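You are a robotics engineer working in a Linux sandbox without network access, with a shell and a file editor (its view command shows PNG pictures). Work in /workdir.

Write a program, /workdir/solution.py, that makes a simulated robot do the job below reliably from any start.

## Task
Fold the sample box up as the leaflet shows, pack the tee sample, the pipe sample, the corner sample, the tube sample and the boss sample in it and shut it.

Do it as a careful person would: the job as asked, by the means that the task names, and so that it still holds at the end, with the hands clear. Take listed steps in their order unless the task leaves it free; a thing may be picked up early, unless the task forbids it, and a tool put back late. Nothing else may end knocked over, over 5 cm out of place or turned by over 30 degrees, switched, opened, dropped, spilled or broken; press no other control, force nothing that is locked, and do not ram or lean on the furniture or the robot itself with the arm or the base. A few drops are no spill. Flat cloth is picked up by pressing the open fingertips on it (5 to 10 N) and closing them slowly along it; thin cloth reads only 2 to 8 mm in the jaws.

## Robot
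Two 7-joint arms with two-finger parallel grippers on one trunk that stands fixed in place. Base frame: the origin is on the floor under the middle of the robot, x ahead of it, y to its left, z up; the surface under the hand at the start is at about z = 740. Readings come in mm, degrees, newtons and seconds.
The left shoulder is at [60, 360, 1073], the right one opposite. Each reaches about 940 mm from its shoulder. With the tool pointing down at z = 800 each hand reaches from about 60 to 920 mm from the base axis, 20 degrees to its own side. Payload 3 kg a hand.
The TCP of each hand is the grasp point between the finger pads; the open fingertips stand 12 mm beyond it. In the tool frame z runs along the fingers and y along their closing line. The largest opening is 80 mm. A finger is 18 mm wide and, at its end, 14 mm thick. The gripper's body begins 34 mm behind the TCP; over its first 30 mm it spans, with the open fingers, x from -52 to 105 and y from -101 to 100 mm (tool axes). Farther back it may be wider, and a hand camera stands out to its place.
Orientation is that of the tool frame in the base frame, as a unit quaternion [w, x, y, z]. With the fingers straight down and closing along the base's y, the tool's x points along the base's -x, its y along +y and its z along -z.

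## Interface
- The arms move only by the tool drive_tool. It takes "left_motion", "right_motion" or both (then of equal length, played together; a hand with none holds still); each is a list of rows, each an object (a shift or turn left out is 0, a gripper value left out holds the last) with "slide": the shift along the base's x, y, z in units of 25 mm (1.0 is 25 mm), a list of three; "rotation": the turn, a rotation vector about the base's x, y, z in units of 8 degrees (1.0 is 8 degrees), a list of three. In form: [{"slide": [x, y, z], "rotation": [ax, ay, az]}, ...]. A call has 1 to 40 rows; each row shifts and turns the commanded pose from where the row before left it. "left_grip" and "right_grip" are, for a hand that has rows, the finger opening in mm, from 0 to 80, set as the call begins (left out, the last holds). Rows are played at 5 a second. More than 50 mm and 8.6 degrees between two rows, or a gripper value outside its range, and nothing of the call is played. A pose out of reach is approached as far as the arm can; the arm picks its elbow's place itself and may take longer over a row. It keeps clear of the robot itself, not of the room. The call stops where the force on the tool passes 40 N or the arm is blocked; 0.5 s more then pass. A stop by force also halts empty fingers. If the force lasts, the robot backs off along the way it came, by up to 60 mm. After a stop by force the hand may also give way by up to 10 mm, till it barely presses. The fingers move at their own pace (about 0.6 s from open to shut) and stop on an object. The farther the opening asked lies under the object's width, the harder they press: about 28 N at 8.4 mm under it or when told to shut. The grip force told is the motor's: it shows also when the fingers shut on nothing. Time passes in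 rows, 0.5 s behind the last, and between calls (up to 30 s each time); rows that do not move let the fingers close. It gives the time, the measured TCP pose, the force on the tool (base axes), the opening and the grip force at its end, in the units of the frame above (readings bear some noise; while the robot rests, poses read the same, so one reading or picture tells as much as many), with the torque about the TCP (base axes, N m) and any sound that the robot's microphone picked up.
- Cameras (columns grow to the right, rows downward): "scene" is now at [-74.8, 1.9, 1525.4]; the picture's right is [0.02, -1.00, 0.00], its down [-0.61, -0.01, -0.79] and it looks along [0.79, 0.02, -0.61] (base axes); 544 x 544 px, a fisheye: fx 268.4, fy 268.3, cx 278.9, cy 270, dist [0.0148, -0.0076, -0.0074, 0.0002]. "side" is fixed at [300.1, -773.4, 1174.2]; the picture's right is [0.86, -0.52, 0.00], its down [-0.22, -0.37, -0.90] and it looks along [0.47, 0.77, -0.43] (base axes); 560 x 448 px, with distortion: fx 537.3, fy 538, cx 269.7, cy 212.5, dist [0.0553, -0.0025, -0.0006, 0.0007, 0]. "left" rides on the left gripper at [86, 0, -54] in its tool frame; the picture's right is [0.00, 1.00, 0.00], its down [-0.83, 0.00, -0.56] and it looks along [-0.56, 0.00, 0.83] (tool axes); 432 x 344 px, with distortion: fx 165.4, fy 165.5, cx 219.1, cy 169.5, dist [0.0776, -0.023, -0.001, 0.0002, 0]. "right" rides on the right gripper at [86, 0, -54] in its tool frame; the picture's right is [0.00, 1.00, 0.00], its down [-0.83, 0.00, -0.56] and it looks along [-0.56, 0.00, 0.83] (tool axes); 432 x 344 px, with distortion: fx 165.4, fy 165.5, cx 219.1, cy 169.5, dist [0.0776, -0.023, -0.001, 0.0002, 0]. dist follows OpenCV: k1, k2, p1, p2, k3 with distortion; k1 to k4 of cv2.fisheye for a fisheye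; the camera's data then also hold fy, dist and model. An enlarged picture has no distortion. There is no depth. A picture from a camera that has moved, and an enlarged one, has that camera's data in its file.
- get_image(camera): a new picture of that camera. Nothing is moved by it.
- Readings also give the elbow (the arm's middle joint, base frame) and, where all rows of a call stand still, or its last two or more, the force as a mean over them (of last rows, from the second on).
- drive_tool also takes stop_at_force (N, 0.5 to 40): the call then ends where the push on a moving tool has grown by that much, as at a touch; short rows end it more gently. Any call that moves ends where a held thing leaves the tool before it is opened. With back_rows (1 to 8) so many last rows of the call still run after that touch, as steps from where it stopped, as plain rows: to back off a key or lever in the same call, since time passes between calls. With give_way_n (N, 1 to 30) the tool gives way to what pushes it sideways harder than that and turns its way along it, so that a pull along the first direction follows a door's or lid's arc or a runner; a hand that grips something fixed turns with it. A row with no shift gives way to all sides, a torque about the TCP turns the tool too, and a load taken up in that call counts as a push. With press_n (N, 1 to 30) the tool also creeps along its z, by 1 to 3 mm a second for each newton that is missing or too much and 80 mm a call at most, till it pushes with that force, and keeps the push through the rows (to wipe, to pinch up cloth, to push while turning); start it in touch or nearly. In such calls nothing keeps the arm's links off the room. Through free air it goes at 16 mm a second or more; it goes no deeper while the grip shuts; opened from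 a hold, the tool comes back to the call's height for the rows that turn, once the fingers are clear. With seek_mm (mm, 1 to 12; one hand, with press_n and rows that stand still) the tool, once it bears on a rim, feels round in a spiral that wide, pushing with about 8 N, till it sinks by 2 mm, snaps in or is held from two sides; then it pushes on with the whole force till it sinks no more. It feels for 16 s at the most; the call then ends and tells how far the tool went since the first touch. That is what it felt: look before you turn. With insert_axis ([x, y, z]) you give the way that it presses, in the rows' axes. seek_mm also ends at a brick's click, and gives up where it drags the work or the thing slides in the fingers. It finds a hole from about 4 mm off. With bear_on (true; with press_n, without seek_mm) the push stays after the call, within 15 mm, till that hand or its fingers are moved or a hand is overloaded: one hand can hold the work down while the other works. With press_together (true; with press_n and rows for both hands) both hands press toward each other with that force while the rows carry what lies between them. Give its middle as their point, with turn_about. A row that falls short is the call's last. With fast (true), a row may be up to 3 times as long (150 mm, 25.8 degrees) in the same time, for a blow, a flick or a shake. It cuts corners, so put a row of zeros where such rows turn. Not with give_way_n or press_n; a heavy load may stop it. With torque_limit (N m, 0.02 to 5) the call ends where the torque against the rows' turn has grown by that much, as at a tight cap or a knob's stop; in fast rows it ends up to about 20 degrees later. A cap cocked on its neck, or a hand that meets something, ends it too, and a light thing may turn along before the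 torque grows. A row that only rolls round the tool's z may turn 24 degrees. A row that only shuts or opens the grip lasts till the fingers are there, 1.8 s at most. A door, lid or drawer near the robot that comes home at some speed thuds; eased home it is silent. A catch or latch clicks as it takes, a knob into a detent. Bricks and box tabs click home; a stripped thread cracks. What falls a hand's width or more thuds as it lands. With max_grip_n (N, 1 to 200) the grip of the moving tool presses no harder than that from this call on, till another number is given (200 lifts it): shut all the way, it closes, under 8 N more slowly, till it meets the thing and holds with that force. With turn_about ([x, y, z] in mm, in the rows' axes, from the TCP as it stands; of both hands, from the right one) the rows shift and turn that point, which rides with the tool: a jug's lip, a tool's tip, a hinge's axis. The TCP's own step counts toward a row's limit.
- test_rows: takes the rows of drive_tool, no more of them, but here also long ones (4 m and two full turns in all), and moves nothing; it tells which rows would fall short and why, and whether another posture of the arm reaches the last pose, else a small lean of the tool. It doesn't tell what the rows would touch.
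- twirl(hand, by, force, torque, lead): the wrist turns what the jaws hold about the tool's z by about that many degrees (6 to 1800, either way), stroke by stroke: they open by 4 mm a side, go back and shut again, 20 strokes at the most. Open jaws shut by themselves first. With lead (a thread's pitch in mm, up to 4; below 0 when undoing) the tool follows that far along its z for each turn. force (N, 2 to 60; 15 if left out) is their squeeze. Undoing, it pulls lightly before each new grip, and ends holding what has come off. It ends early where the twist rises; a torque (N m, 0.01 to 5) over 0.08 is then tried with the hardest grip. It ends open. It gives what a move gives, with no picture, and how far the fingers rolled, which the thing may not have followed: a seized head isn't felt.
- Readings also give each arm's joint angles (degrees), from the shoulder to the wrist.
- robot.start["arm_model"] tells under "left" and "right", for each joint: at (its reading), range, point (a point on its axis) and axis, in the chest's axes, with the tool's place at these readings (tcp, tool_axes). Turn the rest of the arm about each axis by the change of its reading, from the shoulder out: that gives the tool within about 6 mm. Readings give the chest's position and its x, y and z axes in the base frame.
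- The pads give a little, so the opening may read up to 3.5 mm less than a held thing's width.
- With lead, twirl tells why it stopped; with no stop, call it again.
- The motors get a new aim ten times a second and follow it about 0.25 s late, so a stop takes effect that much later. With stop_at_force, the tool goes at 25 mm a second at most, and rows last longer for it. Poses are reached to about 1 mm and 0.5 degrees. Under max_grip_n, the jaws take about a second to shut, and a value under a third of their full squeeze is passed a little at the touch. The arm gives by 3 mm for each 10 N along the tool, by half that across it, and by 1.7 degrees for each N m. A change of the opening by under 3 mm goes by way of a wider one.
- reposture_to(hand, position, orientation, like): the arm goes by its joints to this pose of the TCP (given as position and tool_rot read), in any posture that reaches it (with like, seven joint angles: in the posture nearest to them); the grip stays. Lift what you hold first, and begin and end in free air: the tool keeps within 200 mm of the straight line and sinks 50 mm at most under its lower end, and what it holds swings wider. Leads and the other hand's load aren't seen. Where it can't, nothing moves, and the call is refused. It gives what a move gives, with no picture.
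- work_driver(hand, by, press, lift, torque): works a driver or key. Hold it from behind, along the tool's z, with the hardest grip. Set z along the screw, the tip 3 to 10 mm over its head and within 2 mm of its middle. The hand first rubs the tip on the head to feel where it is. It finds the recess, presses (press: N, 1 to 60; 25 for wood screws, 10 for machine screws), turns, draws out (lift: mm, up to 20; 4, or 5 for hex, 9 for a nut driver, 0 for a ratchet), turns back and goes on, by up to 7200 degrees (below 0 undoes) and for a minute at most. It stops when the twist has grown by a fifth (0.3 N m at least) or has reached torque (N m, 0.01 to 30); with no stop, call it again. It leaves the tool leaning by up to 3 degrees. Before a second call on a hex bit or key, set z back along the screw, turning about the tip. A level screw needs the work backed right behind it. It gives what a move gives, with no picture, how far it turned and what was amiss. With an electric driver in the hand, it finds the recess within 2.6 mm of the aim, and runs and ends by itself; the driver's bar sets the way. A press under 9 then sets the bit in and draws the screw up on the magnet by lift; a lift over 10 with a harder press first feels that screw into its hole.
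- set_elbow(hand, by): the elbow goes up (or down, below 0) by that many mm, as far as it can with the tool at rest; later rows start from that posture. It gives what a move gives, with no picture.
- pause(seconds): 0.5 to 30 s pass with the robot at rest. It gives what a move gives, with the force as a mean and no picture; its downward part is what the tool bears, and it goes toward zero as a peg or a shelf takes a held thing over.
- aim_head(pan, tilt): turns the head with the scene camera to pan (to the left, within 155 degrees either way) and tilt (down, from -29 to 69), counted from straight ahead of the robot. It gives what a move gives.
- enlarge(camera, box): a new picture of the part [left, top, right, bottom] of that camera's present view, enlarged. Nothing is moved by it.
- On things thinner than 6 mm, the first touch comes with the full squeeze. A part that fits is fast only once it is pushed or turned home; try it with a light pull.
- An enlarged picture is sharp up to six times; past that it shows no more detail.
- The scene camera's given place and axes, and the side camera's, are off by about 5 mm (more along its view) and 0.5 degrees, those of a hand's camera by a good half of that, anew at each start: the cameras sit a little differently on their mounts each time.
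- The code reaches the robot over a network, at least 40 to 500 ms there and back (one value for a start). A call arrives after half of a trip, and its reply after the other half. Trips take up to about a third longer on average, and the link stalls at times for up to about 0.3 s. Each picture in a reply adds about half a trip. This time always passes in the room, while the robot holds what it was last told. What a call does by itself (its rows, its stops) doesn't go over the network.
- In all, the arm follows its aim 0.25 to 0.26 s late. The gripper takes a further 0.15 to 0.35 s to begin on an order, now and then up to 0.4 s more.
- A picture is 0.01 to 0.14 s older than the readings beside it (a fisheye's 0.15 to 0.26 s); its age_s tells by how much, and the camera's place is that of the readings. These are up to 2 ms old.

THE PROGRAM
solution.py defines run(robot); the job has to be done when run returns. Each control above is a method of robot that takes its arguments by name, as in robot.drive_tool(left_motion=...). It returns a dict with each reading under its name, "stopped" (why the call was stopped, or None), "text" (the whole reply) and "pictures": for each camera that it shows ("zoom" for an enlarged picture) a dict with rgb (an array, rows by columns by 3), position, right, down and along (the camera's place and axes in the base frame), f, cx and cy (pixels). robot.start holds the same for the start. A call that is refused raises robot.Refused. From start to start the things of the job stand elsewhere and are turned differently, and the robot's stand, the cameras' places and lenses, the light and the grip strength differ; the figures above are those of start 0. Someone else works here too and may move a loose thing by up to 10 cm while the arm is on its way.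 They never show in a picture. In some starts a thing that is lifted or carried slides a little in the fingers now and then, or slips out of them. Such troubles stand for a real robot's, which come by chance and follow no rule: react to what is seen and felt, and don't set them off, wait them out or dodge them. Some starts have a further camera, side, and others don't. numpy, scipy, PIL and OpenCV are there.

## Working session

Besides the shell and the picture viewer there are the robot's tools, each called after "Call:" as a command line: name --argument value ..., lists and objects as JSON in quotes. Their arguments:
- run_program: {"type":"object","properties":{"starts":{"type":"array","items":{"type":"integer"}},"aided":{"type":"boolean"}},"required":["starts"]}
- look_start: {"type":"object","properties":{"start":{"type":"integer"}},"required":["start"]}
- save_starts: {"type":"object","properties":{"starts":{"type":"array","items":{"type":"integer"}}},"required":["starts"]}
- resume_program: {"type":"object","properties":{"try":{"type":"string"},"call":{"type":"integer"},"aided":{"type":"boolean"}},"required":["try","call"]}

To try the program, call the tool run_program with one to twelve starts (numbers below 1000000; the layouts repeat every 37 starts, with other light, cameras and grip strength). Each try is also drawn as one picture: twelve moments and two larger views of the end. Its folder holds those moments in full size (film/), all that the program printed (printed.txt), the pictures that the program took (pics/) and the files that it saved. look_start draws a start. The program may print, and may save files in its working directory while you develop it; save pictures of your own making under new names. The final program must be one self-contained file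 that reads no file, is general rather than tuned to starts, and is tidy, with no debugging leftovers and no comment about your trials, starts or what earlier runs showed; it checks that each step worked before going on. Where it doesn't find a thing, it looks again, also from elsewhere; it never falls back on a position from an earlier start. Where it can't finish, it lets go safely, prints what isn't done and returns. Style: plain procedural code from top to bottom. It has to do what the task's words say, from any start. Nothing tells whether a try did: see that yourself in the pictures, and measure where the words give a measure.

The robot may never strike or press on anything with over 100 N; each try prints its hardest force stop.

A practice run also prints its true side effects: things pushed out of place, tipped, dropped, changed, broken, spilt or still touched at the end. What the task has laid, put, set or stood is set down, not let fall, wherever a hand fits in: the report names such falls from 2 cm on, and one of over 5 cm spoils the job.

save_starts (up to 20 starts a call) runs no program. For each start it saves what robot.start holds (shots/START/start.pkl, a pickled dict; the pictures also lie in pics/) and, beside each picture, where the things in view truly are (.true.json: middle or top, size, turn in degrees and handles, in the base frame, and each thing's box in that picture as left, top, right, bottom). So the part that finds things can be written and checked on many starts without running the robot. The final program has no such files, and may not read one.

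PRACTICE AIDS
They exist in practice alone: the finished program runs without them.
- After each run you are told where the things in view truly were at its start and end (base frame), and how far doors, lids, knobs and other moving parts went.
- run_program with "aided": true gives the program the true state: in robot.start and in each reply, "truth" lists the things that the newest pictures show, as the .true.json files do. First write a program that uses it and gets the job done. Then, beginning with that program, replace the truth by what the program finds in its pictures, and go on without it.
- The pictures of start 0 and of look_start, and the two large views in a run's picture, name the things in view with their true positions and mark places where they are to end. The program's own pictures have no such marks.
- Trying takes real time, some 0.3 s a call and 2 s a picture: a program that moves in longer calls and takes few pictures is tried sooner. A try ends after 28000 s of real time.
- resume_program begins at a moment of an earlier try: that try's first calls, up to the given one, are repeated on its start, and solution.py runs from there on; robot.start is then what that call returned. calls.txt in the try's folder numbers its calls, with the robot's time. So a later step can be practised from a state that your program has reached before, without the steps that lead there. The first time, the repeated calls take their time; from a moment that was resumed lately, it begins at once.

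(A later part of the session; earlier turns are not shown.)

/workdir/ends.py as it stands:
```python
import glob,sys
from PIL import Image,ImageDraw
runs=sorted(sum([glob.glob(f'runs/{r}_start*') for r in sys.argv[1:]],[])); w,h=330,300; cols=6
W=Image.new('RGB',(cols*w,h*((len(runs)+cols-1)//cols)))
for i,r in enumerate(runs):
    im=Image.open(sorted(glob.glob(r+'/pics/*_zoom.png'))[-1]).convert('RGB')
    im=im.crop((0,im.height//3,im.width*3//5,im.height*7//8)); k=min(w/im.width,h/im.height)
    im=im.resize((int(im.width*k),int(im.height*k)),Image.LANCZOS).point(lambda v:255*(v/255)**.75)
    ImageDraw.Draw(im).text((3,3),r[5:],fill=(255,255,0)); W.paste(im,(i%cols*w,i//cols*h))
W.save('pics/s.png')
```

View /workdir/pics/ends_084.png

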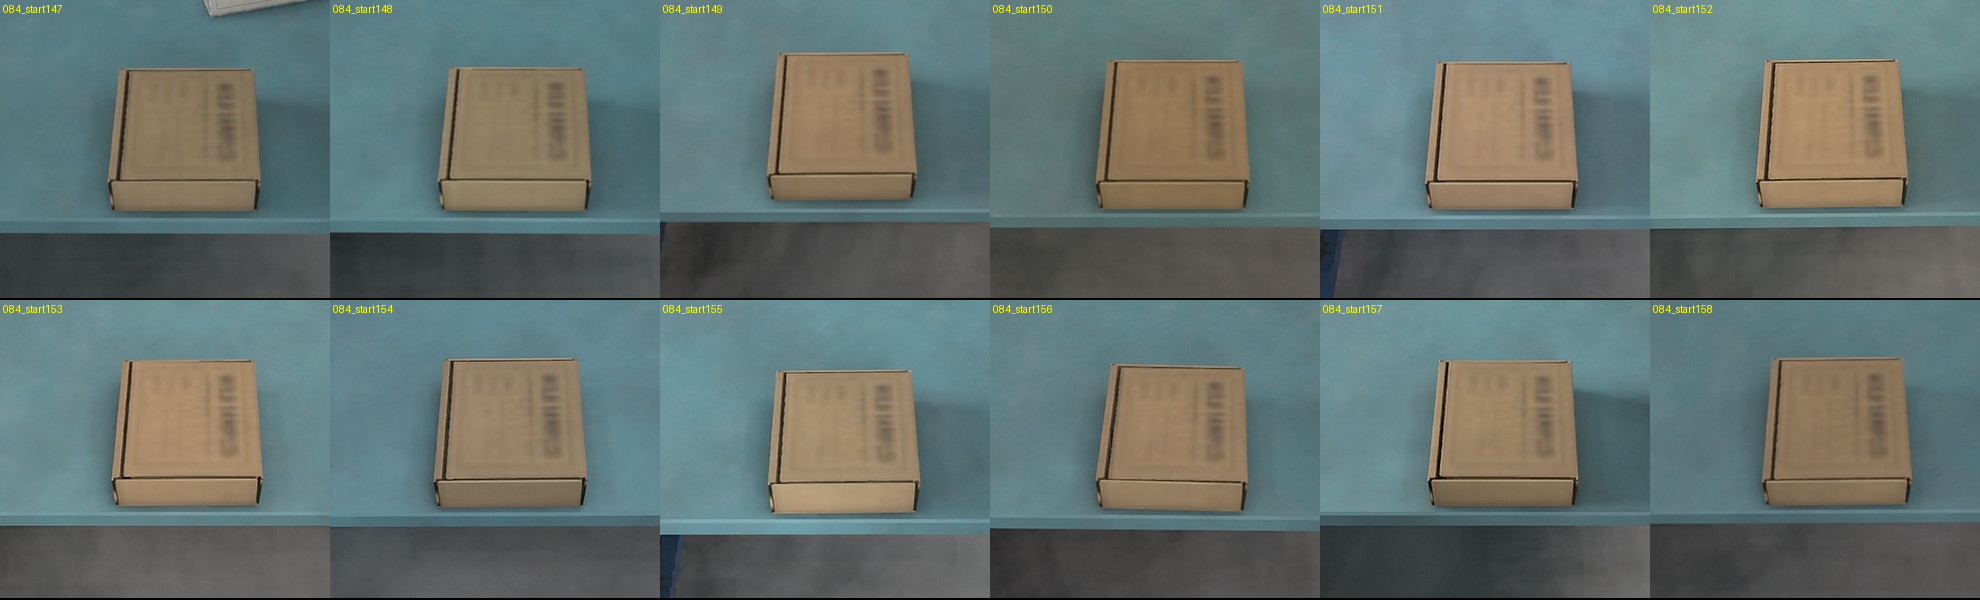

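Call:
run_program --starts '[159,160,161,162,163,164,165,166,167,168,169,170]' --aided false

```text
start 159: the program ran to its end; ended at 1117 s after 509 calls; force stops 0; side effects: none; picture: runs/085_start159/film.png
truly, at the start (base frame, mm): sample box middle [663.0, -128.0, 741.0], turned -169.0 degrees; tee sample middle [593.0, 220.0, 755.0], turned 122.0 degrees; sample box inside top [663.0, -129.0, 743.0], turned -169.0 degrees; pipe sample middle [604.0, 100.0, 755.0], turned 138.0 degrees; corner sample middle [726.0, 157.0, 755.0], turned -55.0 degrees; tube sample middle [789.0, 94.0, 755.0], turned 98.0 degrees; boss sample middle [590.0, 329.0, 754.0], turned 9.0 degrees; sample box right side middle [548.0, -150.0, 741.0], turned to 0.0 degrees (shut 90.0, open 0.0); sample box right front ear middle [528.0, -44.0, 741.0], turned to -0.0 degrees (shut 90.0, open 0.0); sample box right back ear middle [568.0, -255.0, 741.0], turned to 0.0 degrees (shut 90.0, open 0.0); sample box front wall middle [643.0, -22.0, 741.0], turned to -0.0 degrees (shut 90.0, open 0.0); sample box back wall middle [683.0, -233.0, 741.0], turned to -0.0 degrees (shut 90.0, open 0.0); sample box wall top middle [637.0, 6.0, 741.0], turned to -0.0 degrees (shut 90.0, open 0.0); sample box inner wall middle [632.0, 34.0, 741.0], turned to -0.0 degrees (shut 90.0, open 0.0); sample box left side middle [778.0, -106.0, 741.0], turned to 0.0 degrees (shut 90.0, open 0.0); sample box right lid wing middle [598.0, -357.0, 741.0], turned to 0.0 degrees (shut 90.0, open 0.0)
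truly, at the end (base frame, mm): sample box middle [605.0, 23.0, 741.0], turned -179.0 degrees; tee sample middle [553.0, 53.0, 758.0], turned 91.0 degrees; sample box inside top [605.0, 21.0, 743.0], turned -179.0 degrees; pipe sample middle [635.0, -4.0, 758.0], turned 84.0 degrees; corner sample middle [642.0, 56.0, 758.0], turned -90.0 degrees; tube sample middle [574.0, -5.0, 758.0], turned 91.0 degrees; boss sample middle [599.0, 54.0, 757.0], turned 1.0 degrees
truly, parts that move: sample box right side turns from 90 (shut) to 0 (open) degrees: 0 at the start, 0 to 142.5 on the way, 89.2 at the end; sample box right front ear turns from 90 (shut) to 0 (open) degrees: -0 at the start, -17.5 to 155.4 on the way, 89.6 at the end; sample box right back ear turns from 90 (shut) to 0 (open) degrees: 0 at the start, -17.4 to 155.6 on the way, 89.6 at the end; sample box front wall turns from 90 (shut) to 0 (open) degrees: -0 at the start, -0.1 to 90.8 on the way, 89.5 at the end; sample box back wall turns from 90 (shut) to 0 (open) degrees: -0 at the start, -1.7 to 90.5 on the way, 87.5 at the end; sample box wall top turns from 90 (shut) to 0 (open) degrees: -0 at the start, -0.2 to 97.6 on the way, 80.8 at the end; sample box inner wall turns from 90 (shut) to 0 (open) degrees: -0 at the start, -0 to 109.2 on the way, 98.3 at the end; sample box left side turns from 90 (shut) to 0 (open) degrees: 0 at the start, 0 to 142.1 on the way, 90.1 at the end
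The box is folded, packed and shut.

start 160: the program ran to its end; ended at 1132 s after 488 calls; force stops 0; side effects: none; picture: runs/085_start160/film.png
truly, at the start (base frame, mm): sample box middle [548.0, -118.0, 741.0], turned -177.0 degrees; tee sample middle [617.0, 182.0, 755.0], turned -72.0 degrees; sample box inside top [548.0, -119.0, 743.0], turned -177.0 degrees; pipe sample middle [503.0, 157.0, 755.0], turned 164.0 degrees; corner sample middle [608.0, 102.0, 755.0], turned 145.0 degrees; tube sample middle [712.0, 199.0, 755.0], turned 164.0 degrees; boss sample middle [488.0, 276.0, 754.0], turned -97.0 degrees; sample box back wall middle [554.0, -225.0, 741.0], turned to -0.0 degrees (shut 90.0, open 0.0); sample box left back ear middle [671.0, -217.0, 741.0], turned to 0.0 degrees (shut 90.0, open 0.0); sample box left side middle [665.0, -111.0, 741.0], turned to 0.0 degrees (shut 90.0, open 0.0); sample box lid middle [560.0, -327.0, 741.0], turned to 0.0 degrees (shut 90.0, open 0.0); sample box left lid wing middle [667.0, -324.0, 741.0], turned to 0.0 degrees (shut 90.0, open 0.0); sample box right back ear middle [438.0, -231.0, 741.0], turned to 0.0 degrees (shut 90.0, open 0.0); sample box right side middle [431.0, -125.0, 741.0], turned to 0.0 degrees (shut 90.0, open 0.0); sample box front wall middle [542.0, -11.0, 741.0], turned to -0.0 degrees (shut 90.0, open 0.0); sample box left front ear middle [659.0, -4.0, 741.0], turned to -0.0 degrees (shut 90.0, open 0.0)
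truly, at the end (base frame, mm): sample box middle [502.0, 18.0, 741.0], turned -179.0 degrees; tee sample middle [449.0, 47.0, 758.0], turned -89.0 degrees; sample box inside top [503.0, 16.0, 743.0], turned -179.0 degrees; pipe sample middle [532.0, -10.0, 758.0], turned 146.0 degrees; corner sample middle [565.0, 49.0, 758.0], turned 91.0 degrees; tube sample middle [470.0, -14.0, 758.0], turned 91.0 degrees; boss sample middle [495.0, 47.0, 757.0], turned -90.0 degrees
truly, parts that move: sample box back wall turns from 90 (shut) to 0 (open) degrees: -0 at the start, -0.2 to 90.5 on the way, 87.5 at the end; sample box left back ear turns from 90 (shut) to 0 (open) degrees: 0 at the start, -18.4 to 154.4 on the way, 89.5 at the end; sample box left side turns from 90 (shut) to 0 (open) degrees: 0 at the start, 0 to 142.9 on the way, 90.2 at the end; sample box lid turns from 90 (shut) to 0 (open) degrees: 0 at the start, -1.9 to 92 on the way, 92 at the end; sample box left lid wing turns from 90 (shut) to 0 (open) degrees: 0 at the start, 0 to 164.9 on the way, 90.1 at the end; sample box right back ear turns from 90 (shut) to 0 (open) degrees: 0 at the start, -17.5 to 155.3 on the way, 89.6 at the end; sample box right side turns from 90 (shut) to 0 (open) degrees: 0 at the start, 0 to 142.5 on the way, 89.2 at the end; sample box front wall turns from 90 (shut) to 0 (open) degrees: -0 at the start, -1.7 to 90.8 on the way, 89.5 at the end
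packing the samples: no sample lies there
The box is folded, packed and shut.

start 161: the program ran to its end; ended at 1141 s after 506 calls; force stops 0; side effects: none; picture: runs/085_start161/film.png
truly, at the start (base frame, mm): sample box middle [682.0, -104.0, 741.0], turned 173.0 degrees; tee sample middle [880.0, 72.0, 755.0], turned -157.0 degrees; sample box inside top [682.0, -105.0, 743.0], turned 173.0 degrees; pipe sample middle [562.0, 97.0, 755.0], turned -139.0 degrees; corner sample middle [676.0, 116.0, 755.0], turned -156.0 degrees; tube sample middle [753.0, 271.0, 755.0], turned 127.0 degrees; boss sample middle [873.0, 242.0, 754.0], turned 118.0 degrees; sample box right back ear middle [553.0, -195.0, 741.0], turned to 0.0 degrees (shut 90.0, open 0.0); sample box right side middle [566.0, -89.0, 741.0], turned to 0.0 degrees (shut 90.0, open 0.0); sample box back wall middle [669.0, -210.0, 741.0], turned to -0.0 degrees (shut 90.0, open 0.0); sample box right lid wing middle [550.0, -302.0, 741.0], turned to 0.0 degrees (shut 90.0, open 0.0); sample box lid middle [657.0, -311.0, 741.0], turned to 0.0 degrees (shut 90.0, open 0.0); sample box right front ear middle [580.0, 17.0, 741.0], turned to -0.0 degrees (shut 90.0, open 0.0); sample box front wall middle [696.0, 3.0, 741.0], turned to -0.0 degrees (shut 90.0, open 0.0); sample box left back ear middle [785.0, -224.0, 741.0], turned to 0.0 degrees (shut 90.0, open 0.0); sample box left side middle [799.0, -118.0, 741.0], turned to 0.0 degrees (shut 90.0, open 0.0)
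truly, at the end (base frame, mm): sample box middle [607.0, 21.0, 741.0], turned -179.0 degrees; tee sample middle [555.0, 51.0, 758.0], turned -89.0 degrees; sample box inside top [607.0, 20.0, 743.0], turned -179.0 degrees; pipe sample middle [638.0, -11.0, 758.0], turned 174.0 degrees; corner sample middle [642.0, 55.0, 758.0], turned -89.0 degrees; tube sample middle [577.0, -11.0, 758.0], turned 91.0 degrees; boss sample middle [601.0, 50.0, 757.0], turned 92.0 degrees
truly, parts that move: sample box right back ear turns from 90 (shut) to 0 (open) degrees: 0 at the start, -20.1 to 154.7 on the way, 89.5 at the end; sample box right side turns from 90 (shut) to 0 (open) degrees: 0 at the start, 0 to 143.5 on the way, 89.3 at the end; sample box back wall turns from 90 (shut) to 0 (open) degrees: -0 at the start, -0.6 to 90.5 on the way, 87.5 at the end; sample box right lid wing turns from 90 (shut) to 0 (open) degrees: 0 at the start, 0 to 160.8 on the way, 93 at the end; sample box lid turns from 90 (shut) to 0 (open) degrees: 0 at the start, -2 to 92.6 on the way, 92.6 at the end; sample box right front ear turns from 90 (shut) to 0 (open) degrees: -0 at the start, -20.1 to 154.7 on the way, 89.6 at the end; sample box front wall turns from 90 (shut) to 0 (open) degrees: -0 at the start, -1.4 to 90.7 on the way, 89.5 at the end; sample box left back ear turns from 90 (shut) to 0 (open) degrees: 0 at the start, -19 to 154.5 on the way, 89.5 at the end
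The box is folded, packed and shut.

start 162: the program ran to its end; ended at 1133 s after 491 calls; force stops 0; side effects: none; picture: runs/085_start162/film.png
truly, at the start (base frame, mm): sample box middle [587.0, -118.0, 741.0], turned -162.0 degrees; tee sample middle [718.0, 178.0, 755.0], turned -36.0 degrees; sample box inside top [588.0, -120.0, 743.0], turned -162.0 degrees; pipe sample middle [811.0, 135.0, 755.0], turned 124.0 degrees; corner sample middle [529.0, 205.0, 755.0], turned 63.0 degrees; tube sample middle [751.0, 275.0, 755.0], turned -120.0 degrees; boss sample middle [593.0, 268.0, 754.0], turned 174.0 degrees; sample box right front ear middle [443.0, -53.0, 741.0], turned to -0.0 degrees (shut 90.0, open 0.0); sample box right side middle [476.0, -155.0, 741.0], turned to 0.0 degrees (shut 90.0, open 0.0); sample box front wall middle [554.0, -16.0, 741.0], turned to -0.0 degrees (shut 90.0, open 0.0); sample box wall top middle [545.0, 11.0, 741.0], turned to -0.0 degrees (shut 90.0, open 0.0); sample box inner wall middle [536.0, 38.0, 741.0], turned to -0.0 degrees (shut 90.0, open 0.0); sample box right back ear middle [510.0, -256.0, 741.0], turned to 0.0 degrees (shut 90.0, open 0.0); sample box back wall middle [621.0, -220.0, 741.0], turned to -0.0 degrees (shut 90.0, open 0.0); sample box left front ear middle [665.0, 21.0, 741.0], turned to -0.0 degrees (shut 90.0, open 0.0); sample box left side middle [699.0, -81.0, 741.0], turned to 0.0 degrees (shut 90.0, open 0.0)
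truly, at the end (base frame, mm): sample box middle [554.0, 18.0, 741.0], turned -180.0 degrees; tee sample middle [502.0, 50.0, 758.0], turned -90.0 degrees; sample box inside top [554.0, 17.0, 743.0], turned -180.0 degrees; pipe sample middle [584.0, -13.0, 758.0], turned 53.0 degrees; corner sample middle [618.0, 52.0, 758.0], turned 91.0 degrees; tube sample middle [522.0, -9.0, 758.0], turned -90.0 degrees; boss sample middle [549.0, 49.0, 757.0], turned -180.0 degrees
truly, parts that move: sample box right front ear turns from 90 (shut) to 0 (open) degrees: -0 at the start, -12.3 to 155.6 on the way, 89.6 at the end; sample box right side turns from 90 (shut) to 0 (open) degrees: 0 at the start, 0 to 140.5 on the way, 89.2 at the end; sample box front wall turns from 90 (shut) to 0 (open) degrees: -0 at the start, -0.8 to 91 on the way, 89.5 at the end; sample box wall top turns from 90 (shut) to 0 (open) degrees: -0 at the start, -0.2 to 96.2 on the way, 79.5 at the end; sample box inner wall turns from 90 (shut) to 0 (open) degrees: -0 at the start, -0 to 109.2 on the way, 99.5 at the end; sample box right back ear turns from 90 (shut) to 0 (open) degrees: 0 at the start, -12.3 to 155.5 on the way, 89.6 at the end; sample box back wall turns from 90 (shut) to 0 (open) degrees: -0 at the start, -1.4 to 90.5 on the way, 87.5 at the end; sample box left front ear turns from 90 (shut) to 0 (open) degrees: -0 at the start, -20.1 to 155.2 on the way, 89.6 at the end
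making room: stopped in row 11 (left hand): the held thing left the tool; the commanded pose is now the measured one
The box is folded, packed and shut.

start 163: the program ran to its end; ended at 1138 s after 515 calls; force stops 1, the hardest at 40 N; side effects: none; picture: runs/085_start163/film.png
truly, at the start (base frame, mm): sample box middle [662.0, -192.0, 741.0], turned 141.0 degrees; tee sample middle [595.0, 211.0, 755.0], turned -94.0 degrees; sample box inside top [661.0, -193.0, 743.0], turned 141.0 degrees; pipe sample middle [513.0, 76.0, 755.0], turned -84.0 degrees; corner sample middle [669.0, 78.0, 755.0], turned -74.0 degrees; tube sample middle [685.0, 195.0, 755.0], turned -173.0 degrees; boss sample middle [826.0, 99.0, 754.0], turned 95.0 degrees; sample box right back ear middle [504.0, -201.0, 741.0], turned to 0.0 degrees (shut 90.0, open 0.0); sample box right lid wing middle [446.0, -289.0, 741.0], turned to 0.0 degrees (shut 90.0, open 0.0); sample box right side middle [572.0, -118.0, 741.0], turned to 0.0 degrees (shut 90.0, open 0.0); sample box back wall middle [595.0, -275.0, 741.0], turned to -0.0 degrees (shut 90.0, open 0.0); sample box lid middle [530.0, -354.0, 741.0], turned to 0.0 degrees (shut 90.0, open 0.0); sample box lid flap middle [469.0, -429.0, 741.0], turned to 0.0 degrees (shut 90.0, open 0.0); sample box right front ear middle [640.0, -34.0, 741.0], turned to -0.0 degrees (shut 90.0, open 0.0); sample box left back ear middle [686.0, -348.0, 741.0], turned to 0.0 degrees (shut 90.0, open 0.0); sample box left lid wing middle [611.0, -424.0, 741.0], turned to 0.0 degrees (shut 90.0, open 0.0)
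truly, at the end (base frame, mm): sample box middle [551.0, 20.0, 741.0], turned 180.0 degrees; tee sample middle [499.0, 51.0, 758.0], turned -90.0 degrees; sample box inside top [551.0, 18.0, 743.0], turned 180.0 degrees; pipe sample middle [580.0, -10.0, 758.0], turned -134.0 degrees; corner sample middle [587.0, 51.0, 758.0], turned -90.0 degrees; tube sample middle [519.0, -9.0, 758.0], turned -90.0 degrees; boss sample middle [545.0, 50.0, 757.0], turned 90.0 degrees
truly, parts that move: sample box right back ear turns from 90 (shut) to 0 (open) degrees: 0 at the start, -23.1 to 154.1 on the way, 89.6 at the end; sample box right lid wing turns from 90 (shut) to 0 (open) degrees: 0 at the start, 0 to 159 on the way, 91.4 at the end; sample box right side turns from 90 (shut) to 0 (open) degrees: 0 at the start, 0 to 144.6 on the way, 89.2 at the end; sample box back wall turns from 90 (shut) to 0 (open) degrees: -0 at the start, -0.5 to 90.5 on the way, 87.5 at the end; sample box lid turns from 90 (shut) to 0 (open) degrees: 0 at the start, -3.4 to 92.1 on the way, 92.1 at the end; sample box lid flap turns from 90 (shut) to 0 (open) degrees: 0 at the start, 0 to 102.7 on the way, 87.6 at the end; sample box right front ear turns from 90 (shut) to 0 (open) degrees: -0 at the start, -23.1 to 155.8 on the way, 89.6 at the end; sample box left back ear turns from 90 (shut) to 0 (open) degrees: 0 at the start, -8.4 to 154.7 on the way, 89.5 at the end
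The box is folded, packed and shut.

start 164: the program ran to its end; ended at 1178 s after 525 calls; force stops 0; side effects: none; picture: runs/085_start164/film.png
truly, at the start (base frame, mm): sample box middle [683.0, -81.0, 741.0], turned 179.0 degrees; tee sample middle [677.0, 309.0, 755.0], turned 104.0 degrees; sample box inside top [683.0, -83.0, 743.0], turned 179.0 degrees; pipe sample middle [850.0, 211.0, 755.0], turned -125.0 degrees; corner sample middle [562.0, 132.0, 755.0], turned -42.0 degrees; tube sample middle [729.0, 175.0, 755.0], turned -31.0 degrees; boss sample middle [792.0, 286.0, 754.0], turned 61.0 degrees; sample box right back ear middle [564.0, -186.0, 741.0], turned to 0.0 degrees (shut 90.0, open 0.0); sample box back wall middle [681.0, -188.0, 741.0], turned to -0.0 degrees (shut 90.0, open 0.0); sample box right side middle [566.0, -79.0, 741.0], turned to 0.0 degrees (shut 90.0, open 0.0); sample box right lid wing middle [573.0, -292.0, 741.0], turned to 0.0 degrees (shut 90.0, open 0.0); sample box lid middle [680.0, -290.0, 741.0], turned to 0.0 degrees (shut 90.0, open 0.0); sample box right front ear middle [568.0, 28.0, 741.0], turned to -0.0 degrees (shut 90.0, open 0.0); sample box left back ear middle [798.0, -190.0, 741.0], turned to 0.0 degrees (shut 90.0, open 0.0); sample box front wall middle [685.0, 26.0, 741.0], turned to -0.0 degrees (shut 90.0, open 0.0); sample box left side middle [800.0, -83.0, 741.0], turned to 0.0 degrees (shut 90.0, open 0.0)
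truly, at the end (base frame, mm): sample box middle [558.0, 20.0, 741.0], turned -179.0 degrees; tee sample middle [507.0, 50.0, 758.0], turned 91.0 degrees; sample box inside top [558.0, 18.0, 743.0], turned -179.0 degrees; pipe sample middle [591.0, -9.0, 758.0], turned -51.0 degrees; corner sample middle [596.0, 51.0, 758.0], turned -89.0 degrees; tube sample middle [527.0, -11.0, 758.0], turned -89.0 degrees; boss sample middle [553.0, 51.0, 757.0], turned 91.0 degrees
truly, parts that move: sample box right back ear turns from 90 (shut) to 0 (open) degrees: 0 at the start, -27.9 to 154.8 on the way, 89.6 at the end; sample box back wall turns from 90 (shut) to 0 (open) degrees: -0 at the start, -0.8 to 90.5 on the way, 87.5 at the end; sample box right side turns from 90 (shut) to 0 (open) degrees: 0 at the start, 0 to 146.4 on the way, 89.2 at the end; sample box right lid wing turns from 90 (shut) to 0 (open) degrees: 0 at the start, 0 to 159.1 on the way, 92.3 at the end; sample box lid turns from 90 (shut) to 0 (open) degrees: 0 at the start, -1.2 to 92 on the way, 92 at the end; sample box right front ear turns from 90 (shut) to 0 (open) degrees: -0 at the start, -27.9 to 154.3 on the way, 89.6 at the end; sample box left back ear turns from 90 (shut) to 0 (open) degrees: 0 at the start, -15.6 to 155.4 on the way, 89.5 at the end; sample box front wall turns from 90 (shut) to 0 (open) degrees: -0 at the start, -0.1 to 90.7 on the way, 89.5 at the end
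packing the samples: stopped in row 1 (left hand): the held thing left the tool; the commanded pose is now the measured one
packing the samples: stopped in row 7 (left hand): the held thing left the tool; the commanded pose is now the measured one
The box is folded, packed and shut.

start 165: the program ran to its end; ended at 1137 s after 520 calls; force stops 0; side effects: none; picture: runs/085_start165/film.png
truly, at the start (base frame, mm): sample box middle [707.0, -117.0, 741.0], turned 172.0 degrees; tee sample middle [773.0, 227.0, 755.0], turned 0.0 degrees; sample box inside top [707.0, -118.0, 743.0], turned 172.0 degrees; pipe sample middle [550.0, 197.0, 755.0], turned 164.0 degrees; corner sample middle [566.0, 82.0, 755.0], turned 87.0 degrees; tube sample middle [635.0, 238.0, 755.0], turned 126.0 degrees; boss sample middle [895.0, 109.0, 754.0], turned -42.0 degrees; sample box right side middle [591.0, -100.0, 741.0], turned to 0.0 degrees (shut 90.0, open 0.0); sample box right back ear middle [576.0, -206.0, 741.0], turned to 0.0 degrees (shut 90.0, open 0.0); sample box right front ear middle [607.0, 7.0, 741.0], turned to -0.0 degrees (shut 90.0, open 0.0); sample box right lid wing middle [571.0, -312.0, 741.0], turned to 0.0 degrees (shut 90.0, open 0.0); sample box back wall middle [692.0, -223.0, 741.0], turned to -0.0 degrees (shut 90.0, open 0.0); sample box front wall middle [722.0, -10.0, 741.0], turned to -0.0 degrees (shut 90.0, open 0.0); sample box inner wall middle [731.0, 46.0, 741.0], turned to -0.0 degrees (shut 90.0, open 0.0); sample box lid middle [677.0, -324.0, 741.0], turned to 0.0 degrees (shut 90.0, open 0.0); sample box wall top middle [726.0, 18.0, 741.0], turned to -0.0 degrees (shut 90.0, open 0.0)
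truly, at the end (base frame, mm): sample box middle [604.0, 23.0, 741.0], turned -180.0 degrees; tee sample middle [552.0, 51.0, 758.0], turned 91.0 degrees; sample box inside top [604.0, 21.0, 743.0], turned -180.0 degrees; pipe sample middle [634.0, -6.0, 758.0], turned 120.0 degrees; corner sample middle [669.0, 53.0, 758.0], turned 91.0 degrees; tube sample middle [573.0, -7.0, 758.0], turned 90.0 degrees; boss sample middle [600.0, 53.0, 757.0], turned 0.0 degrees
truly, parts that move: sample box right side turns from 90 (shut) to 0 (open) degrees: 0 at the start, 0 to 141.7 on the way, 89.4 at the end; sample box right back ear turns from 90 (shut) to 0 (open) degrees: 0 at the start, -14.7 to 155.8 on the way, 89.4 at the end; sample box right front ear turns from 90 (shut) to 0 (open) degrees: -0 at the start, -14.7 to 155.4 on the way, 89.6 at the end; sample box right lid wing turns from 90 (shut) to 0 (open) degrees: 0 at the start, 0 to 156.7 on the way, 90.6 at the end; sample box back wall turns from 90 (shut) to 0 (open) degrees: -0 at the start, -0.7 to 90.5 on the way, 87.6 at the end; sample box front wall turns from 90 (shut) to 0 (open) degrees: -0 at the start, -0.1 to 90.7 on the way, 89.5 at the end; sample box inner wall turns from 90 (shut) to 0 (open) degrees: -0 at the start, -0 to 109.1 on the way, 98.8 at the end; sample box lid turns from 90 (shut) to 0 (open) degrees: 0 at the start, -1.3 to 93.1 on the way, 93.1 at the end
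The box is folded, packed and shut.

start 166: the program ran to its end; ended at 1201 s after 533 calls; force stops 3, the hardest at 40 N; side effects: none; picture: runs/085_start166/film.png
truly, at the start (base frame, mm): sample box middle [605.0, -190.0, 741.0], turned -176.0 degrees; tee sample middle [737.0, 184.0, 755.0], turned -167.0 degrees; sample box inside top [605.0, -191.0, 743.0], turned -176.0 degrees; pipe sample middle [447.0, 175.0, 755.0], turned 78.0 degrees; corner sample middle [764.0, 31.0, 755.0], turned 83.0 degrees; tube sample middle [559.0, 180.0, 755.0], turned 51.0 degrees; boss sample middle [663.0, 248.0, 754.0], turned -128.0 degrees; sample box right side middle [488.0, -197.0, 741.0], turned to 0.0 degrees (shut 90.0, open 0.0); sample box right back ear middle [495.0, -304.0, 741.0], turned to 0.0 degrees (shut 90.0, open 0.0); sample box back wall middle [612.0, -297.0, 741.0], turned to -0.0 degrees (shut 90.0, open 0.0); sample box right front ear middle [481.0, -90.0, 741.0], turned to -0.0 degrees (shut 90.0, open 0.0); sample box right lid wing middle [512.0, -409.0, 741.0], turned to 0.0 degrees (shut 90.0, open 0.0); sample box front wall middle [598.0, -82.0, 741.0], turned to -0.0 degrees (shut 90.0, open 0.0); sample box wall top middle [596.0, -54.0, 741.0], turned to -0.0 degrees (shut 90.0, open 0.0); sample box lid middle [619.0, -398.0, 741.0], turned to 0.0 degrees (shut 90.0, open 0.0); sample box inner wall middle [594.0, -25.0, 741.0], turned to -0.0 degrees (shut 90.0, open 0.0)
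truly, at the end (base frame, mm): sample box middle [502.0, 34.0, 741.0], turned -180.0 degrees; tee sample middle [452.0, 65.0, 758.0], turned -90.0 degrees; sample box inside top [502.0, 32.0, 743.0], turned -180.0 degrees; pipe sample middle [532.0, 4.0, 758.0], turned 49.0 degrees; corner sample middle [568.0, 67.0, 758.0], turned 91.0 degrees; tube sample middle [472.0, 3.0, 758.0], turned 90.0 degrees; boss sample middle [498.0, 65.0, 757.0], turned -90.0 degrees
truly, parts that move: sample box right side turns from 90 (shut) to 0 (open) degrees: 0 at the start, 0 to 145 on the way, 89.3 at the end; sample box right back ear turns from 90 (shut) to 0 (open) degrees: 0 at the start, -24.1 to 154.4 on the way, 89.6 at the end; sample box back wall turns from 90 (shut) to 0 (open) degrees: -0 at the start, -0.1 to 90.5 on the way, 87.5 at the end; sample box right front ear turns from 90 (shut) to 0 (open) degrees: -0 at the start, -24.1 to 154.8 on the way, 89.6 at the end; sample box right lid wing turns from 90 (shut) to 0 (open) degrees: 0 at the start, 0 to 165.5 on the way, 95.7 at the end; sample box front wall turns from 90 (shut) to 0 (open) degrees: -0 at the start, -1.2 to 90.9 on the way, 89.5 at the end; sample box wall top turns from 90 (shut) to 0 (open) degrees: -0 at the start, -0.2 to 97.5 on the way, 81.3 at the end; sample box lid turns from 90 (shut) to 0 (open) degrees: 0 at the start, -1.3 to 92.7 on the way, 92.7 at the end
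creasing the flap: stopped in row 6 (right hand): the force on the tool passed its limit at 40 N (the readings are from after the stop); the commanded pose is now the measured one
creasing the flap: stopped in row 5 (right hand): the force on the tool passed its limit at 40 N (the readings are from after the stop); the commanded pose is now the measured one
The box is folded, packed and shut.

start 167: the program ran to its end; ended at 1292 s after 541 calls; force stops 0; side effects: none; picture: runs/085_start167/film.png
truly, at the start (base frame, mm): sample box middle [682.0, -244.0, 741.0], turned -174.0 degrees; tee sample middle [603.0, -13.0, 755.0], turned 98.0 degrees; sample box inside top [682.0, -245.0, 743.0], turned -174.0 degrees; pipe sample middle [512.0, 22.0, 755.0], turned -78.0 degrees; corner sample middle [730.0, 76.0, 755.0], turned -74.0 degrees; tube sample middle [575.0, 93.0, 755.0], turned 11.0 degrees; boss sample middle [760.0, 2.0, 754.0], turned -92.0 degrees; sample box right side middle [565.0, -255.0, 741.0], turned to 0.0 degrees (shut 90.0, open 0.0); sample box right back ear middle [576.0, -361.0, 741.0], turned to 0.0 degrees (shut 90.0, open 0.0); sample box right front ear middle [555.0, -148.0, 741.0], turned to -0.0 degrees (shut 90.0, open 0.0); sample box back wall middle [692.0, -350.0, 741.0], turned to -0.0 degrees (shut 90.0, open 0.0); sample box front wall middle [672.0, -137.0, 741.0], turned to -0.0 degrees (shut 90.0, open 0.0); sample box wall top middle [669.0, -108.0, 741.0], turned to -0.0 degrees (shut 90.0, open 0.0); sample box inner wall middle [666.0, -80.0, 741.0], turned to -0.0 degrees (shut 90.0, open 0.0); sample box right lid wing middle [596.0, -465.0, 741.0], turned to 0.0 degrees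 (shut 90.0, open 0.0); sample box left side middle [799.0, -232.0, 741.0], turned to 0.0 degrees (shut 90.0, open 0.0)
truly, at the end (base frame, mm): sample box middle [554.0, 22.0, 741.0], turned -180.0 degrees; tee sample middle [501.0, 54.0, 758.0], turned 90.0 degrees; sample box inside top [554.0, 21.0, 743.0], turned -180.0 degrees; pipe sample middle [583.0, -5.0, 758.0], turned -31.0 degrees; corner sample middle [590.0, 55.0, 758.0], turned -90.0 degrees; tube sample middle [521.0, -6.0, 758.0], turned 90.0 degrees; boss sample middle [548.0, 54.0, 757.0], turned -85.0 degrees
truly, parts that move: sample box right side turns from 90 (shut) to 0 (open) degrees: 0 at the start, 0 to 140.4 on the way, 89.3 at the end; sample box right back ear turns from 90 (shut) to 0 (open) degrees: 0 at the start, -12 to 155.4 on the way, 89.6 at the end; sample box right front ear turns from 90 (shut) to 0 (open) degrees: -0 at the start, -12 to 156.1 on the way, 89.6 at the end; sample box back wall turns from 90 (shut) to 0 (open) degrees: -0 at the start, -1.4 to 90.5 on the way, 87.5 at the end; sample box front wall turns from 90 (shut) to 0 (open) degrees: -0 at the start, -2.9 to 90.8 on the way, 89.5 at the end; sample box wall top turns from 90 (shut) to 0 (open) degrees: -0 at the start, -0.1 to 97.7 on the way, 81.7 at the end; sample box inner wall turns from 90 (shut) to 0 (open) degrees: -0 at the start, -0 to 105.8 on the way, 97.4 at the end; sample box right lid wing turns from 90 (shut) to 0 (open) degrees: 0 at the start, 0 to 157.6 on the way, 91.1 at the end
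making room: stopped in row 10 (left hand): the held thing left the tool; the commanded pose is now the measured one
The box is folded, packed and shut.

start 168: the program ran to its end; ended at 1164 s after 536 calls; force stops 0; side effects: none; picture: runs/085_start168/film.png
truly, at the start (base frame, mm): sample box middle [580.0, -201.0, 741.0], turned 153.0 degrees; tee sample middle [737.0, -18.0, 755.0], turned 22.0 degrees; sample box inside top [579.0, -203.0, 743.0], turned 153.0 degrees; pipe sample middle [576.0, 127.0, 755.0], turned 105.0 degrees; corner sample middle [482.0, 172.0, 755.0], turned 61.0 degrees; tube sample middle [768.0, 178.0, 755.0], turned -16.0 degrees; boss sample middle [455.0, 17.0, 754.0], turned -137.0 degrees; sample box right back ear middle [427.0, -244.0, 741.0], turned to 0.0 degrees (shut 90.0, open 0.0); sample box back wall middle [532.0, -297.0, 741.0], turned to -0.0 degrees (shut 90.0, open 0.0); sample box right side middle [475.0, -149.0, 741.0], turned to 0.0 degrees (shut 90.0, open 0.0); sample box right lid wing middle [389.0, -343.0, 741.0], turned to 0.0 degrees (shut 90.0, open 0.0); sample box lid middle [486.0, -388.0, 741.0], turned to 0.0 degrees (shut 90.0, open 0.0); sample box left back ear middle [636.0, -349.0, 741.0], turned to 0.0 degrees (shut 90.0, open 0.0); sample box right front ear middle [523.0, -53.0, 741.0], turned to -0.0 degrees (shut 90.0, open 0.0); sample box front wall middle [628.0, -106.0, 741.0], turned to -0.0 degrees (shut 90.0, open 0.0); sample box left side middle [684.0, -254.0, 741.0], turned to 0.0 degrees (shut 90.0, open 0.0)
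truly, at the end (base frame, mm): sample box middle [504.0, 23.0, 741.0], turned -180.0 degrees; tee sample middle [452.0, 57.0, 758.0], turned -89.0 degrees; sample box inside top [504.0, 21.0, 743.0], turned -180.0 degrees; pipe sample middle [537.0, -6.0, 758.0], turned -146.0 degrees; corner sample middle [568.0, 56.0, 758.0], turned 91.0 degrees; tube sample middle [475.0, -2.0, 758.0], turned -89.0 degrees; boss sample middle [500.0, 53.0, 757.0], turned -90.0 degrees
truly, parts that move: sample box right back ear turns from 90 (shut) to 0 (open) degrees: 0 at the start, -24.1 to 154.6 on the way, 89.6 at the end; sample box back wall turns from 90 (shut) to 0 (open) degrees: -0 at the start, -0.9 to 90.5 on the way, 87.5 at the end; sample box right side turns from 90 (shut) to 0 (open) degrees: 0 at the start, 0 to 144.9 on the way, 89.3 at the end; sample box right lid wing turns from 90 (shut) to 0 (open) degrees: 0 at the start, 0 to 163.5 on the way, 94.1 at the end; sample box lid turns from 90 (shut) to 0 (open) degrees: 0 at the start, -0.8 to 92.7 on the way, 92.7 at the end; sample box left back ear turns from 90 (shut) to 0 (open) degrees: 0 at the start, -17.1 to 155.2 on the way, 89.5 at the end; sample box right front ear turns from 90 (shut) to 0 (open) degrees: -0 at the start, -24.1 to 154.9 on the way, 89.6 at the end; sample box front wall turns from 90 (shut) to 0 (open) degrees: -0 at the start, -0.1 to 90.7 on the way, 89.5 at the end
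making room: stopped in row 3 (left hand): the held thing left the tool; the commanded pose is now the measured one
making room: the left jaws read 0.0 mm
The box is folded, packed and shut.

start 169: the program ran to its end; ended at 1313 s after 526 calls; force stops 0; side effects: none; picture: runs/085_start169/film.png
truly, at the start (base frame, mm): sample box middle [646.0, -227.0, 741.0], turned 168.0 degrees; tee sample middle [794.0, 65.0, 755.0], turned 122.0 degrees; sample box inside top [646.0, -229.0, 743.0], turned 168.0 degrees; pipe sample middle [499.0, 87.0, 755.0], turned -149.0 degrees; corner sample middle [716.0, 203.0, 755.0], turned 94.0 degrees; tube sample middle [694.0, 47.0, 755.0], turned -105.0 degrees; boss sample middle [469.0, 158.0, 754.0], turned -179.0 degrees; sample box right side middle [531.0, -203.0, 741.0], turned to 0.0 degrees (shut 90.0, open 0.0); sample box right front ear middle [554.0, -98.0, 741.0], turned to -0.0 degrees (shut 90.0, open 0.0); sample box right back ear middle [509.0, -307.0, 741.0], turned to 0.0 degrees (shut 90.0, open 0.0); sample box front wall middle [668.0, -122.0, 741.0], turned to -0.0 degrees (shut 90.0, open 0.0); sample box back wall middle [624.0, -332.0, 741.0], turned to -0.0 degrees (shut 90.0, open 0.0); sample box wall top middle [674.0, -94.0, 741.0], turned to -0.0 degrees (shut 90.0, open 0.0); sample box inner wall middle [680.0, -66.0, 741.0], turned to -0.0 degrees (shut 90.0, open 0.0); sample box left side middle [761.0, -251.0, 741.0], turned to 0.0 degrees (shut 90.0, open 0.0); sample box right lid wing middle [498.0, -413.0, 741.0], turned to 0.0 degrees (shut 90.0, open 0.0)
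truly, at the end (base frame, mm): sample box middle [505.0, 20.0, 741.0], turned -180.0 degrees; tee sample middle [453.0, 49.0, 758.0], turned 90.0 degrees; sample box inside top [505.0, 19.0, 743.0], turned -180.0 degrees; pipe sample middle [536.0, -7.0, 758.0], turned 177.0 degrees; corner sample middle [569.0, 50.0, 758.0], turned 91.0 degrees; tube sample middle [474.0, -9.0, 758.0], turned -90.0 degrees; boss sample middle [500.0, 50.0, 757.0], turned -180.0 degrees
truly, parts that move: sample box right side turns from 90 (shut) to 0 (open) degrees: 0 at the start, 0 to 142.9 on the way, 89.3 at the end; sample box right front ear turns from 90 (shut) to 0 (open) degrees: -0 at the start, -18.4 to 154.6 on the way, 89.6 at the end; sample box right back ear turns from 90 (shut) to 0 (open) degrees: 0 at the start, -18.4 to 154.9 on the way, 89.6 at the end; sample box front wall turns from 90 (shut) to 0 (open) degrees: -0 at the start, -1.1 to 91 on the way, 89.5 at the end; sample box back wall turns from 90 (shut) to 0 (open) degrees: -0 at the start, -0.1 to 90.5 on the way, 87.6 at the end; sample box wall top turns from 90 (shut) to 0 (open) degrees: -0 at the start, -0.1 to 97.6 on the way, 80.3 at the end; sample box inner wall turns from 90 (shut) to 0 (open) degrees: -0 at the start, -0 to 110.6 on the way, 98.8 at the end; sample box left side turns from 90 (shut) to 0 (open) degrees: 0 at the start, 0 to 141.4 on the way, 90 at the end
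The box is folded, packed and shut.

start 170: the program ran to its end; ended at 1192 s after 538 calls; force stops 0; side effects: none; picture: runs/085_start170/film.png
truly, at the start (base frame, mm): sample box middle [687.0, -266.0, 741.0], turned 155.0 degrees; tee sample middle [645.0, 32.0, 755.0], turned 86.0 degrees; sample box inside top [686.0, -268.0, 743.0], turned 155.0 degrees; pipe sample middle [745.0, 98.0, 755.0], turned 160.0 degrees; corner sample middle [749.0, -17.0, 755.0], turned 95.0 degrees; tube sample middle [528.0, -20.0, 755.0], turned 83.0 degrees; boss sample middle [828.0, 70.0, 754.0], turned 107.0 degrees; sample box right back ear middle [535.0, -313.0, 741.0], turned to 0.0 degrees (shut 90.0, open 0.0); sample box right lid wing middle [500.0, -413.0, 741.0], turned to 0.0 degrees (shut 90.0, open 0.0); sample box right side middle [581.0, -216.0, 741.0], turned to 0.0 degrees (shut 90.0, open 0.0); sample box back wall middle [641.0, -363.0, 741.0], turned to -0.0 degrees (shut 90.0, open 0.0); sample box lid middle [597.0, -456.0, 741.0], turned to 0.0 degrees (shut 90.0, open 0.0); sample box right front ear middle [627.0, -119.0, 741.0], turned to -0.0 degrees (shut 90.0, open 0.0); sample box lid flap middle [556.0, -544.0, 741.0], turned to 0.0 degrees (shut 90.0, open 0.0); sample box inner wall middle [757.0, -117.0, 741.0], turned to -0.0 degrees (shut 90.0, open 0.0); sample box wall top middle [745.0, -143.0, 741.0], turned to -0.0 degrees (shut 90.0, open 0.0)
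truly, at the end (base frame, mm): sample box middle [551.0, 20.0, 741.0], turned -180.0 degrees; tee sample middle [501.0, 52.0, 758.0], turned 90.0 degrees; pipe sample middle [583.0, -10.0, 758.0], turned -93.0 degrees; corner sample middle [615.0, 51.0, 758.0], turned 91.0 degrees; tube sample middle [519.0, -12.0, 758.0], turned 90.0 degrees; boss sample middle [547.0, 51.0, 757.0], turned 86.0 degrees
truly, parts that move: sample box right back ear turns from 90 (shut) to 0 (open) degrees: 0 at the start, -22.9 to 155.2 on the way, 89.6 at the end; sample box right lid wing turns from 90 (shut) to 0 (open) degrees: 0 at the start, 0 to 160.3 on the way, 92.2 at the end; sample box right side turns from 90 (shut) to 0 (open) degrees: 0 at the start, 0 to 144.5 on the way, 89.3 at the end; sample box back wall turns from 90 (shut) to 0 (open) degrees: -0 at the start, -1.9 to 90.5 on the way, 87.5 at the end; sample box lid turns from 90 (shut) to 0 (open) degrees: 0 at the start, -0.8 to 92.8 on the way, 92.8 at the end; sample box right front ear turns from 90 (shut) to 0 (open) degrees: -0 at the start, -22.9 to 154.6 on the way, 89.6 at the end; sample box lid flap turns from 90 (shut) to 0 (open) degrees: 0 at the start, 0 to 104.3 on the way, 86.9 at the end; sample box inner wall turns from 90 (shut) to 0 (open) degrees: -0 at the start, -0 to 109 on the way, 98 at the end
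The box is folded, packed and shut.
```

Call:
run_program --starts '[171]' --aided false

```text
start 171: the program ran to its end; ended at 1349 s after 572 calls; force stops 2, the hardest at 40 N; side effects: none; picture: runs/086_start171/film.png
truly, at the start (base frame, mm): sample box middle [644.0, -185.0, 741.0], turned -166.0 degrees; tee sample middle [628.0, 46.0, 755.0], turned -54.0 degrees; sample box inside top [644.0, -187.0, 743.0], turned -166.0 degrees; pipe sample middle [621.0, 174.0, 755.0], turned 135.0 degrees; corner sample middle [715.0, 83.0, 755.0], turned -90.0 degrees; tube sample middle [483.0, 176.0, 755.0], turned -57.0 degrees; boss sample middle [518.0, 51.0, 754.0], turned 2.0 degrees; sample box right front ear middle [505.0, -108.0, 741.0], turned to -0.0 degrees (shut 90.0, open 0.0); sample box right side middle [530.0, -213.0, 741.0], turned to 0.0 degrees (shut 90.0, open 0.0); sample box front wall middle [618.0, -81.0, 741.0], turned to -0.0 degrees (shut 90.0, open 0.0); sample box wall top middle [611.0, -53.0, 741.0], turned to -0.0 degrees (shut 90.0, open 0.0); sample box inner wall middle [605.0, -25.0, 741.0], turned to -0.0 degrees (shut 90.0, open 0.0); sample box right back ear middle [556.0, -316.0, 741.0], turned to 0.0 degrees (shut 90.0, open 0.0); sample box back wall middle [669.0, -289.0, 741.0], turned to -0.0 degrees (shut 90.0, open 0.0); sample box left front ear middle [732.0, -53.0, 741.0], turned to -0.0 degrees (shut 90.0, open 0.0); sample box left side middle [758.0, -157.0, 741.0], turned to 0.0 degrees (shut 90.0, open 0.0)
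truly, at the end (base frame, mm): sample box middle [503.0, 21.0, 741.0], turned 179.0 degrees; tee sample middle [452.0, 50.0, 758.0], turned -91.0 degrees; sample box inside top [503.0, 19.0, 743.0], turned 179.0 degrees; pipe sample middle [532.0, -8.0, 758.0], turned 109.0 degrees; corner sample middle [540.0, 50.0, 758.0], turned -91.0 degrees; tube sample middle [472.0, -7.0, 758.0], turned -91.0 degrees; boss sample middle [500.0, 51.0, 757.0], turned -1.0 degrees
truly, parts that move: sample box right front ear turns from 90 (shut) to 0 (open) degrees: -0 at the start, -16 to 154.4 on the way, 89.6 at the end; sample box right side turns from 90 (shut) to 0 (open) degrees: 0 at the start, 0 to 142 on the way, 89.2 at the end; sample box front wall turns from 90 (shut) to 0 (open) degrees: -0 at the start, -1 to 90.9 on the way, 89.5 at the end; sample box wall top turns from 90 (shut) to 0 (open) degrees: -0 at the start, -0.1 to 96.5 on the way, 80.7 at the end; sample box inner wall turns from 90 (shut) to 0 (open) degrees: -0 at the start, -0 to 108.8 on the way, 98.4 at the end; sample box right back ear turns from 90 (shut) to 0 (open) degrees: 0 at the start, -16 to 154.8 on the way, 89.6 at the end; sample box back wall turns from 90 (shut) to 0 (open) degrees: -0 at the start, -1.1 to 90.5 on the way, 87.5 at the end; sample box left front ear turns from 90 (shut) to 0 (open) degrees: -0 at the start, -18.2 to 154.8 on the way, 89.6 at the end
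making room: the left jaws read 0.0 mm
packing the samples: stopped in row 11 (left hand): the held thing left the tool; the commanded pose is now the measured one
The box is folded, packed and shut.
```

```bash
cd /workdir && python3 ends.py 085 086 && cp pics/s.png pics/ends_085.png
R="runs/083_* runs/084_* runs/085_* runs/086_*"
echo tries $(ls -d $R | wc -l)
echo done $(for r in $R; do grep -l "folded, packed and shut" $r/printed.txt; done | wc -l)
echo slips $(for r in $R; do grep -l "left the tool\|slipped" $r/printed.txt; done | wc -l)
echo empty $(for r in $R; do grep -l "jaws read" $r/printed.txt; done | wc -l)
echo other; for r in $R; do grep -H -v "jaws read\|left the tool\|folded, packed" $r/printed.txt; done
cmp solution.py runs/086_start171/solution.py && cmp solution.py old/solution_083.py && echo same file
grep -n "truth\|open(\|pickle\|imwrite\|\.save" solution.py
```

```text
tries 37
done 37
slips 14
empty 9
other
runs/085_start160/printed.txt:packing the samples: no sample lies there
runs/085_start166/printed.txt:creasing the flap: stopped in row 6 (right hand): the force on the tool passed its limit at 40 N (the readings are from after the stop); the commanded pose is now the measured one
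runs/085_start166/printed.txt:creasing the flap: stopped in row 5 (right hand): the force on the tool passed its limit at 40 N (the readings are from after the stop); the commanded pose is now the measured one
same file
```

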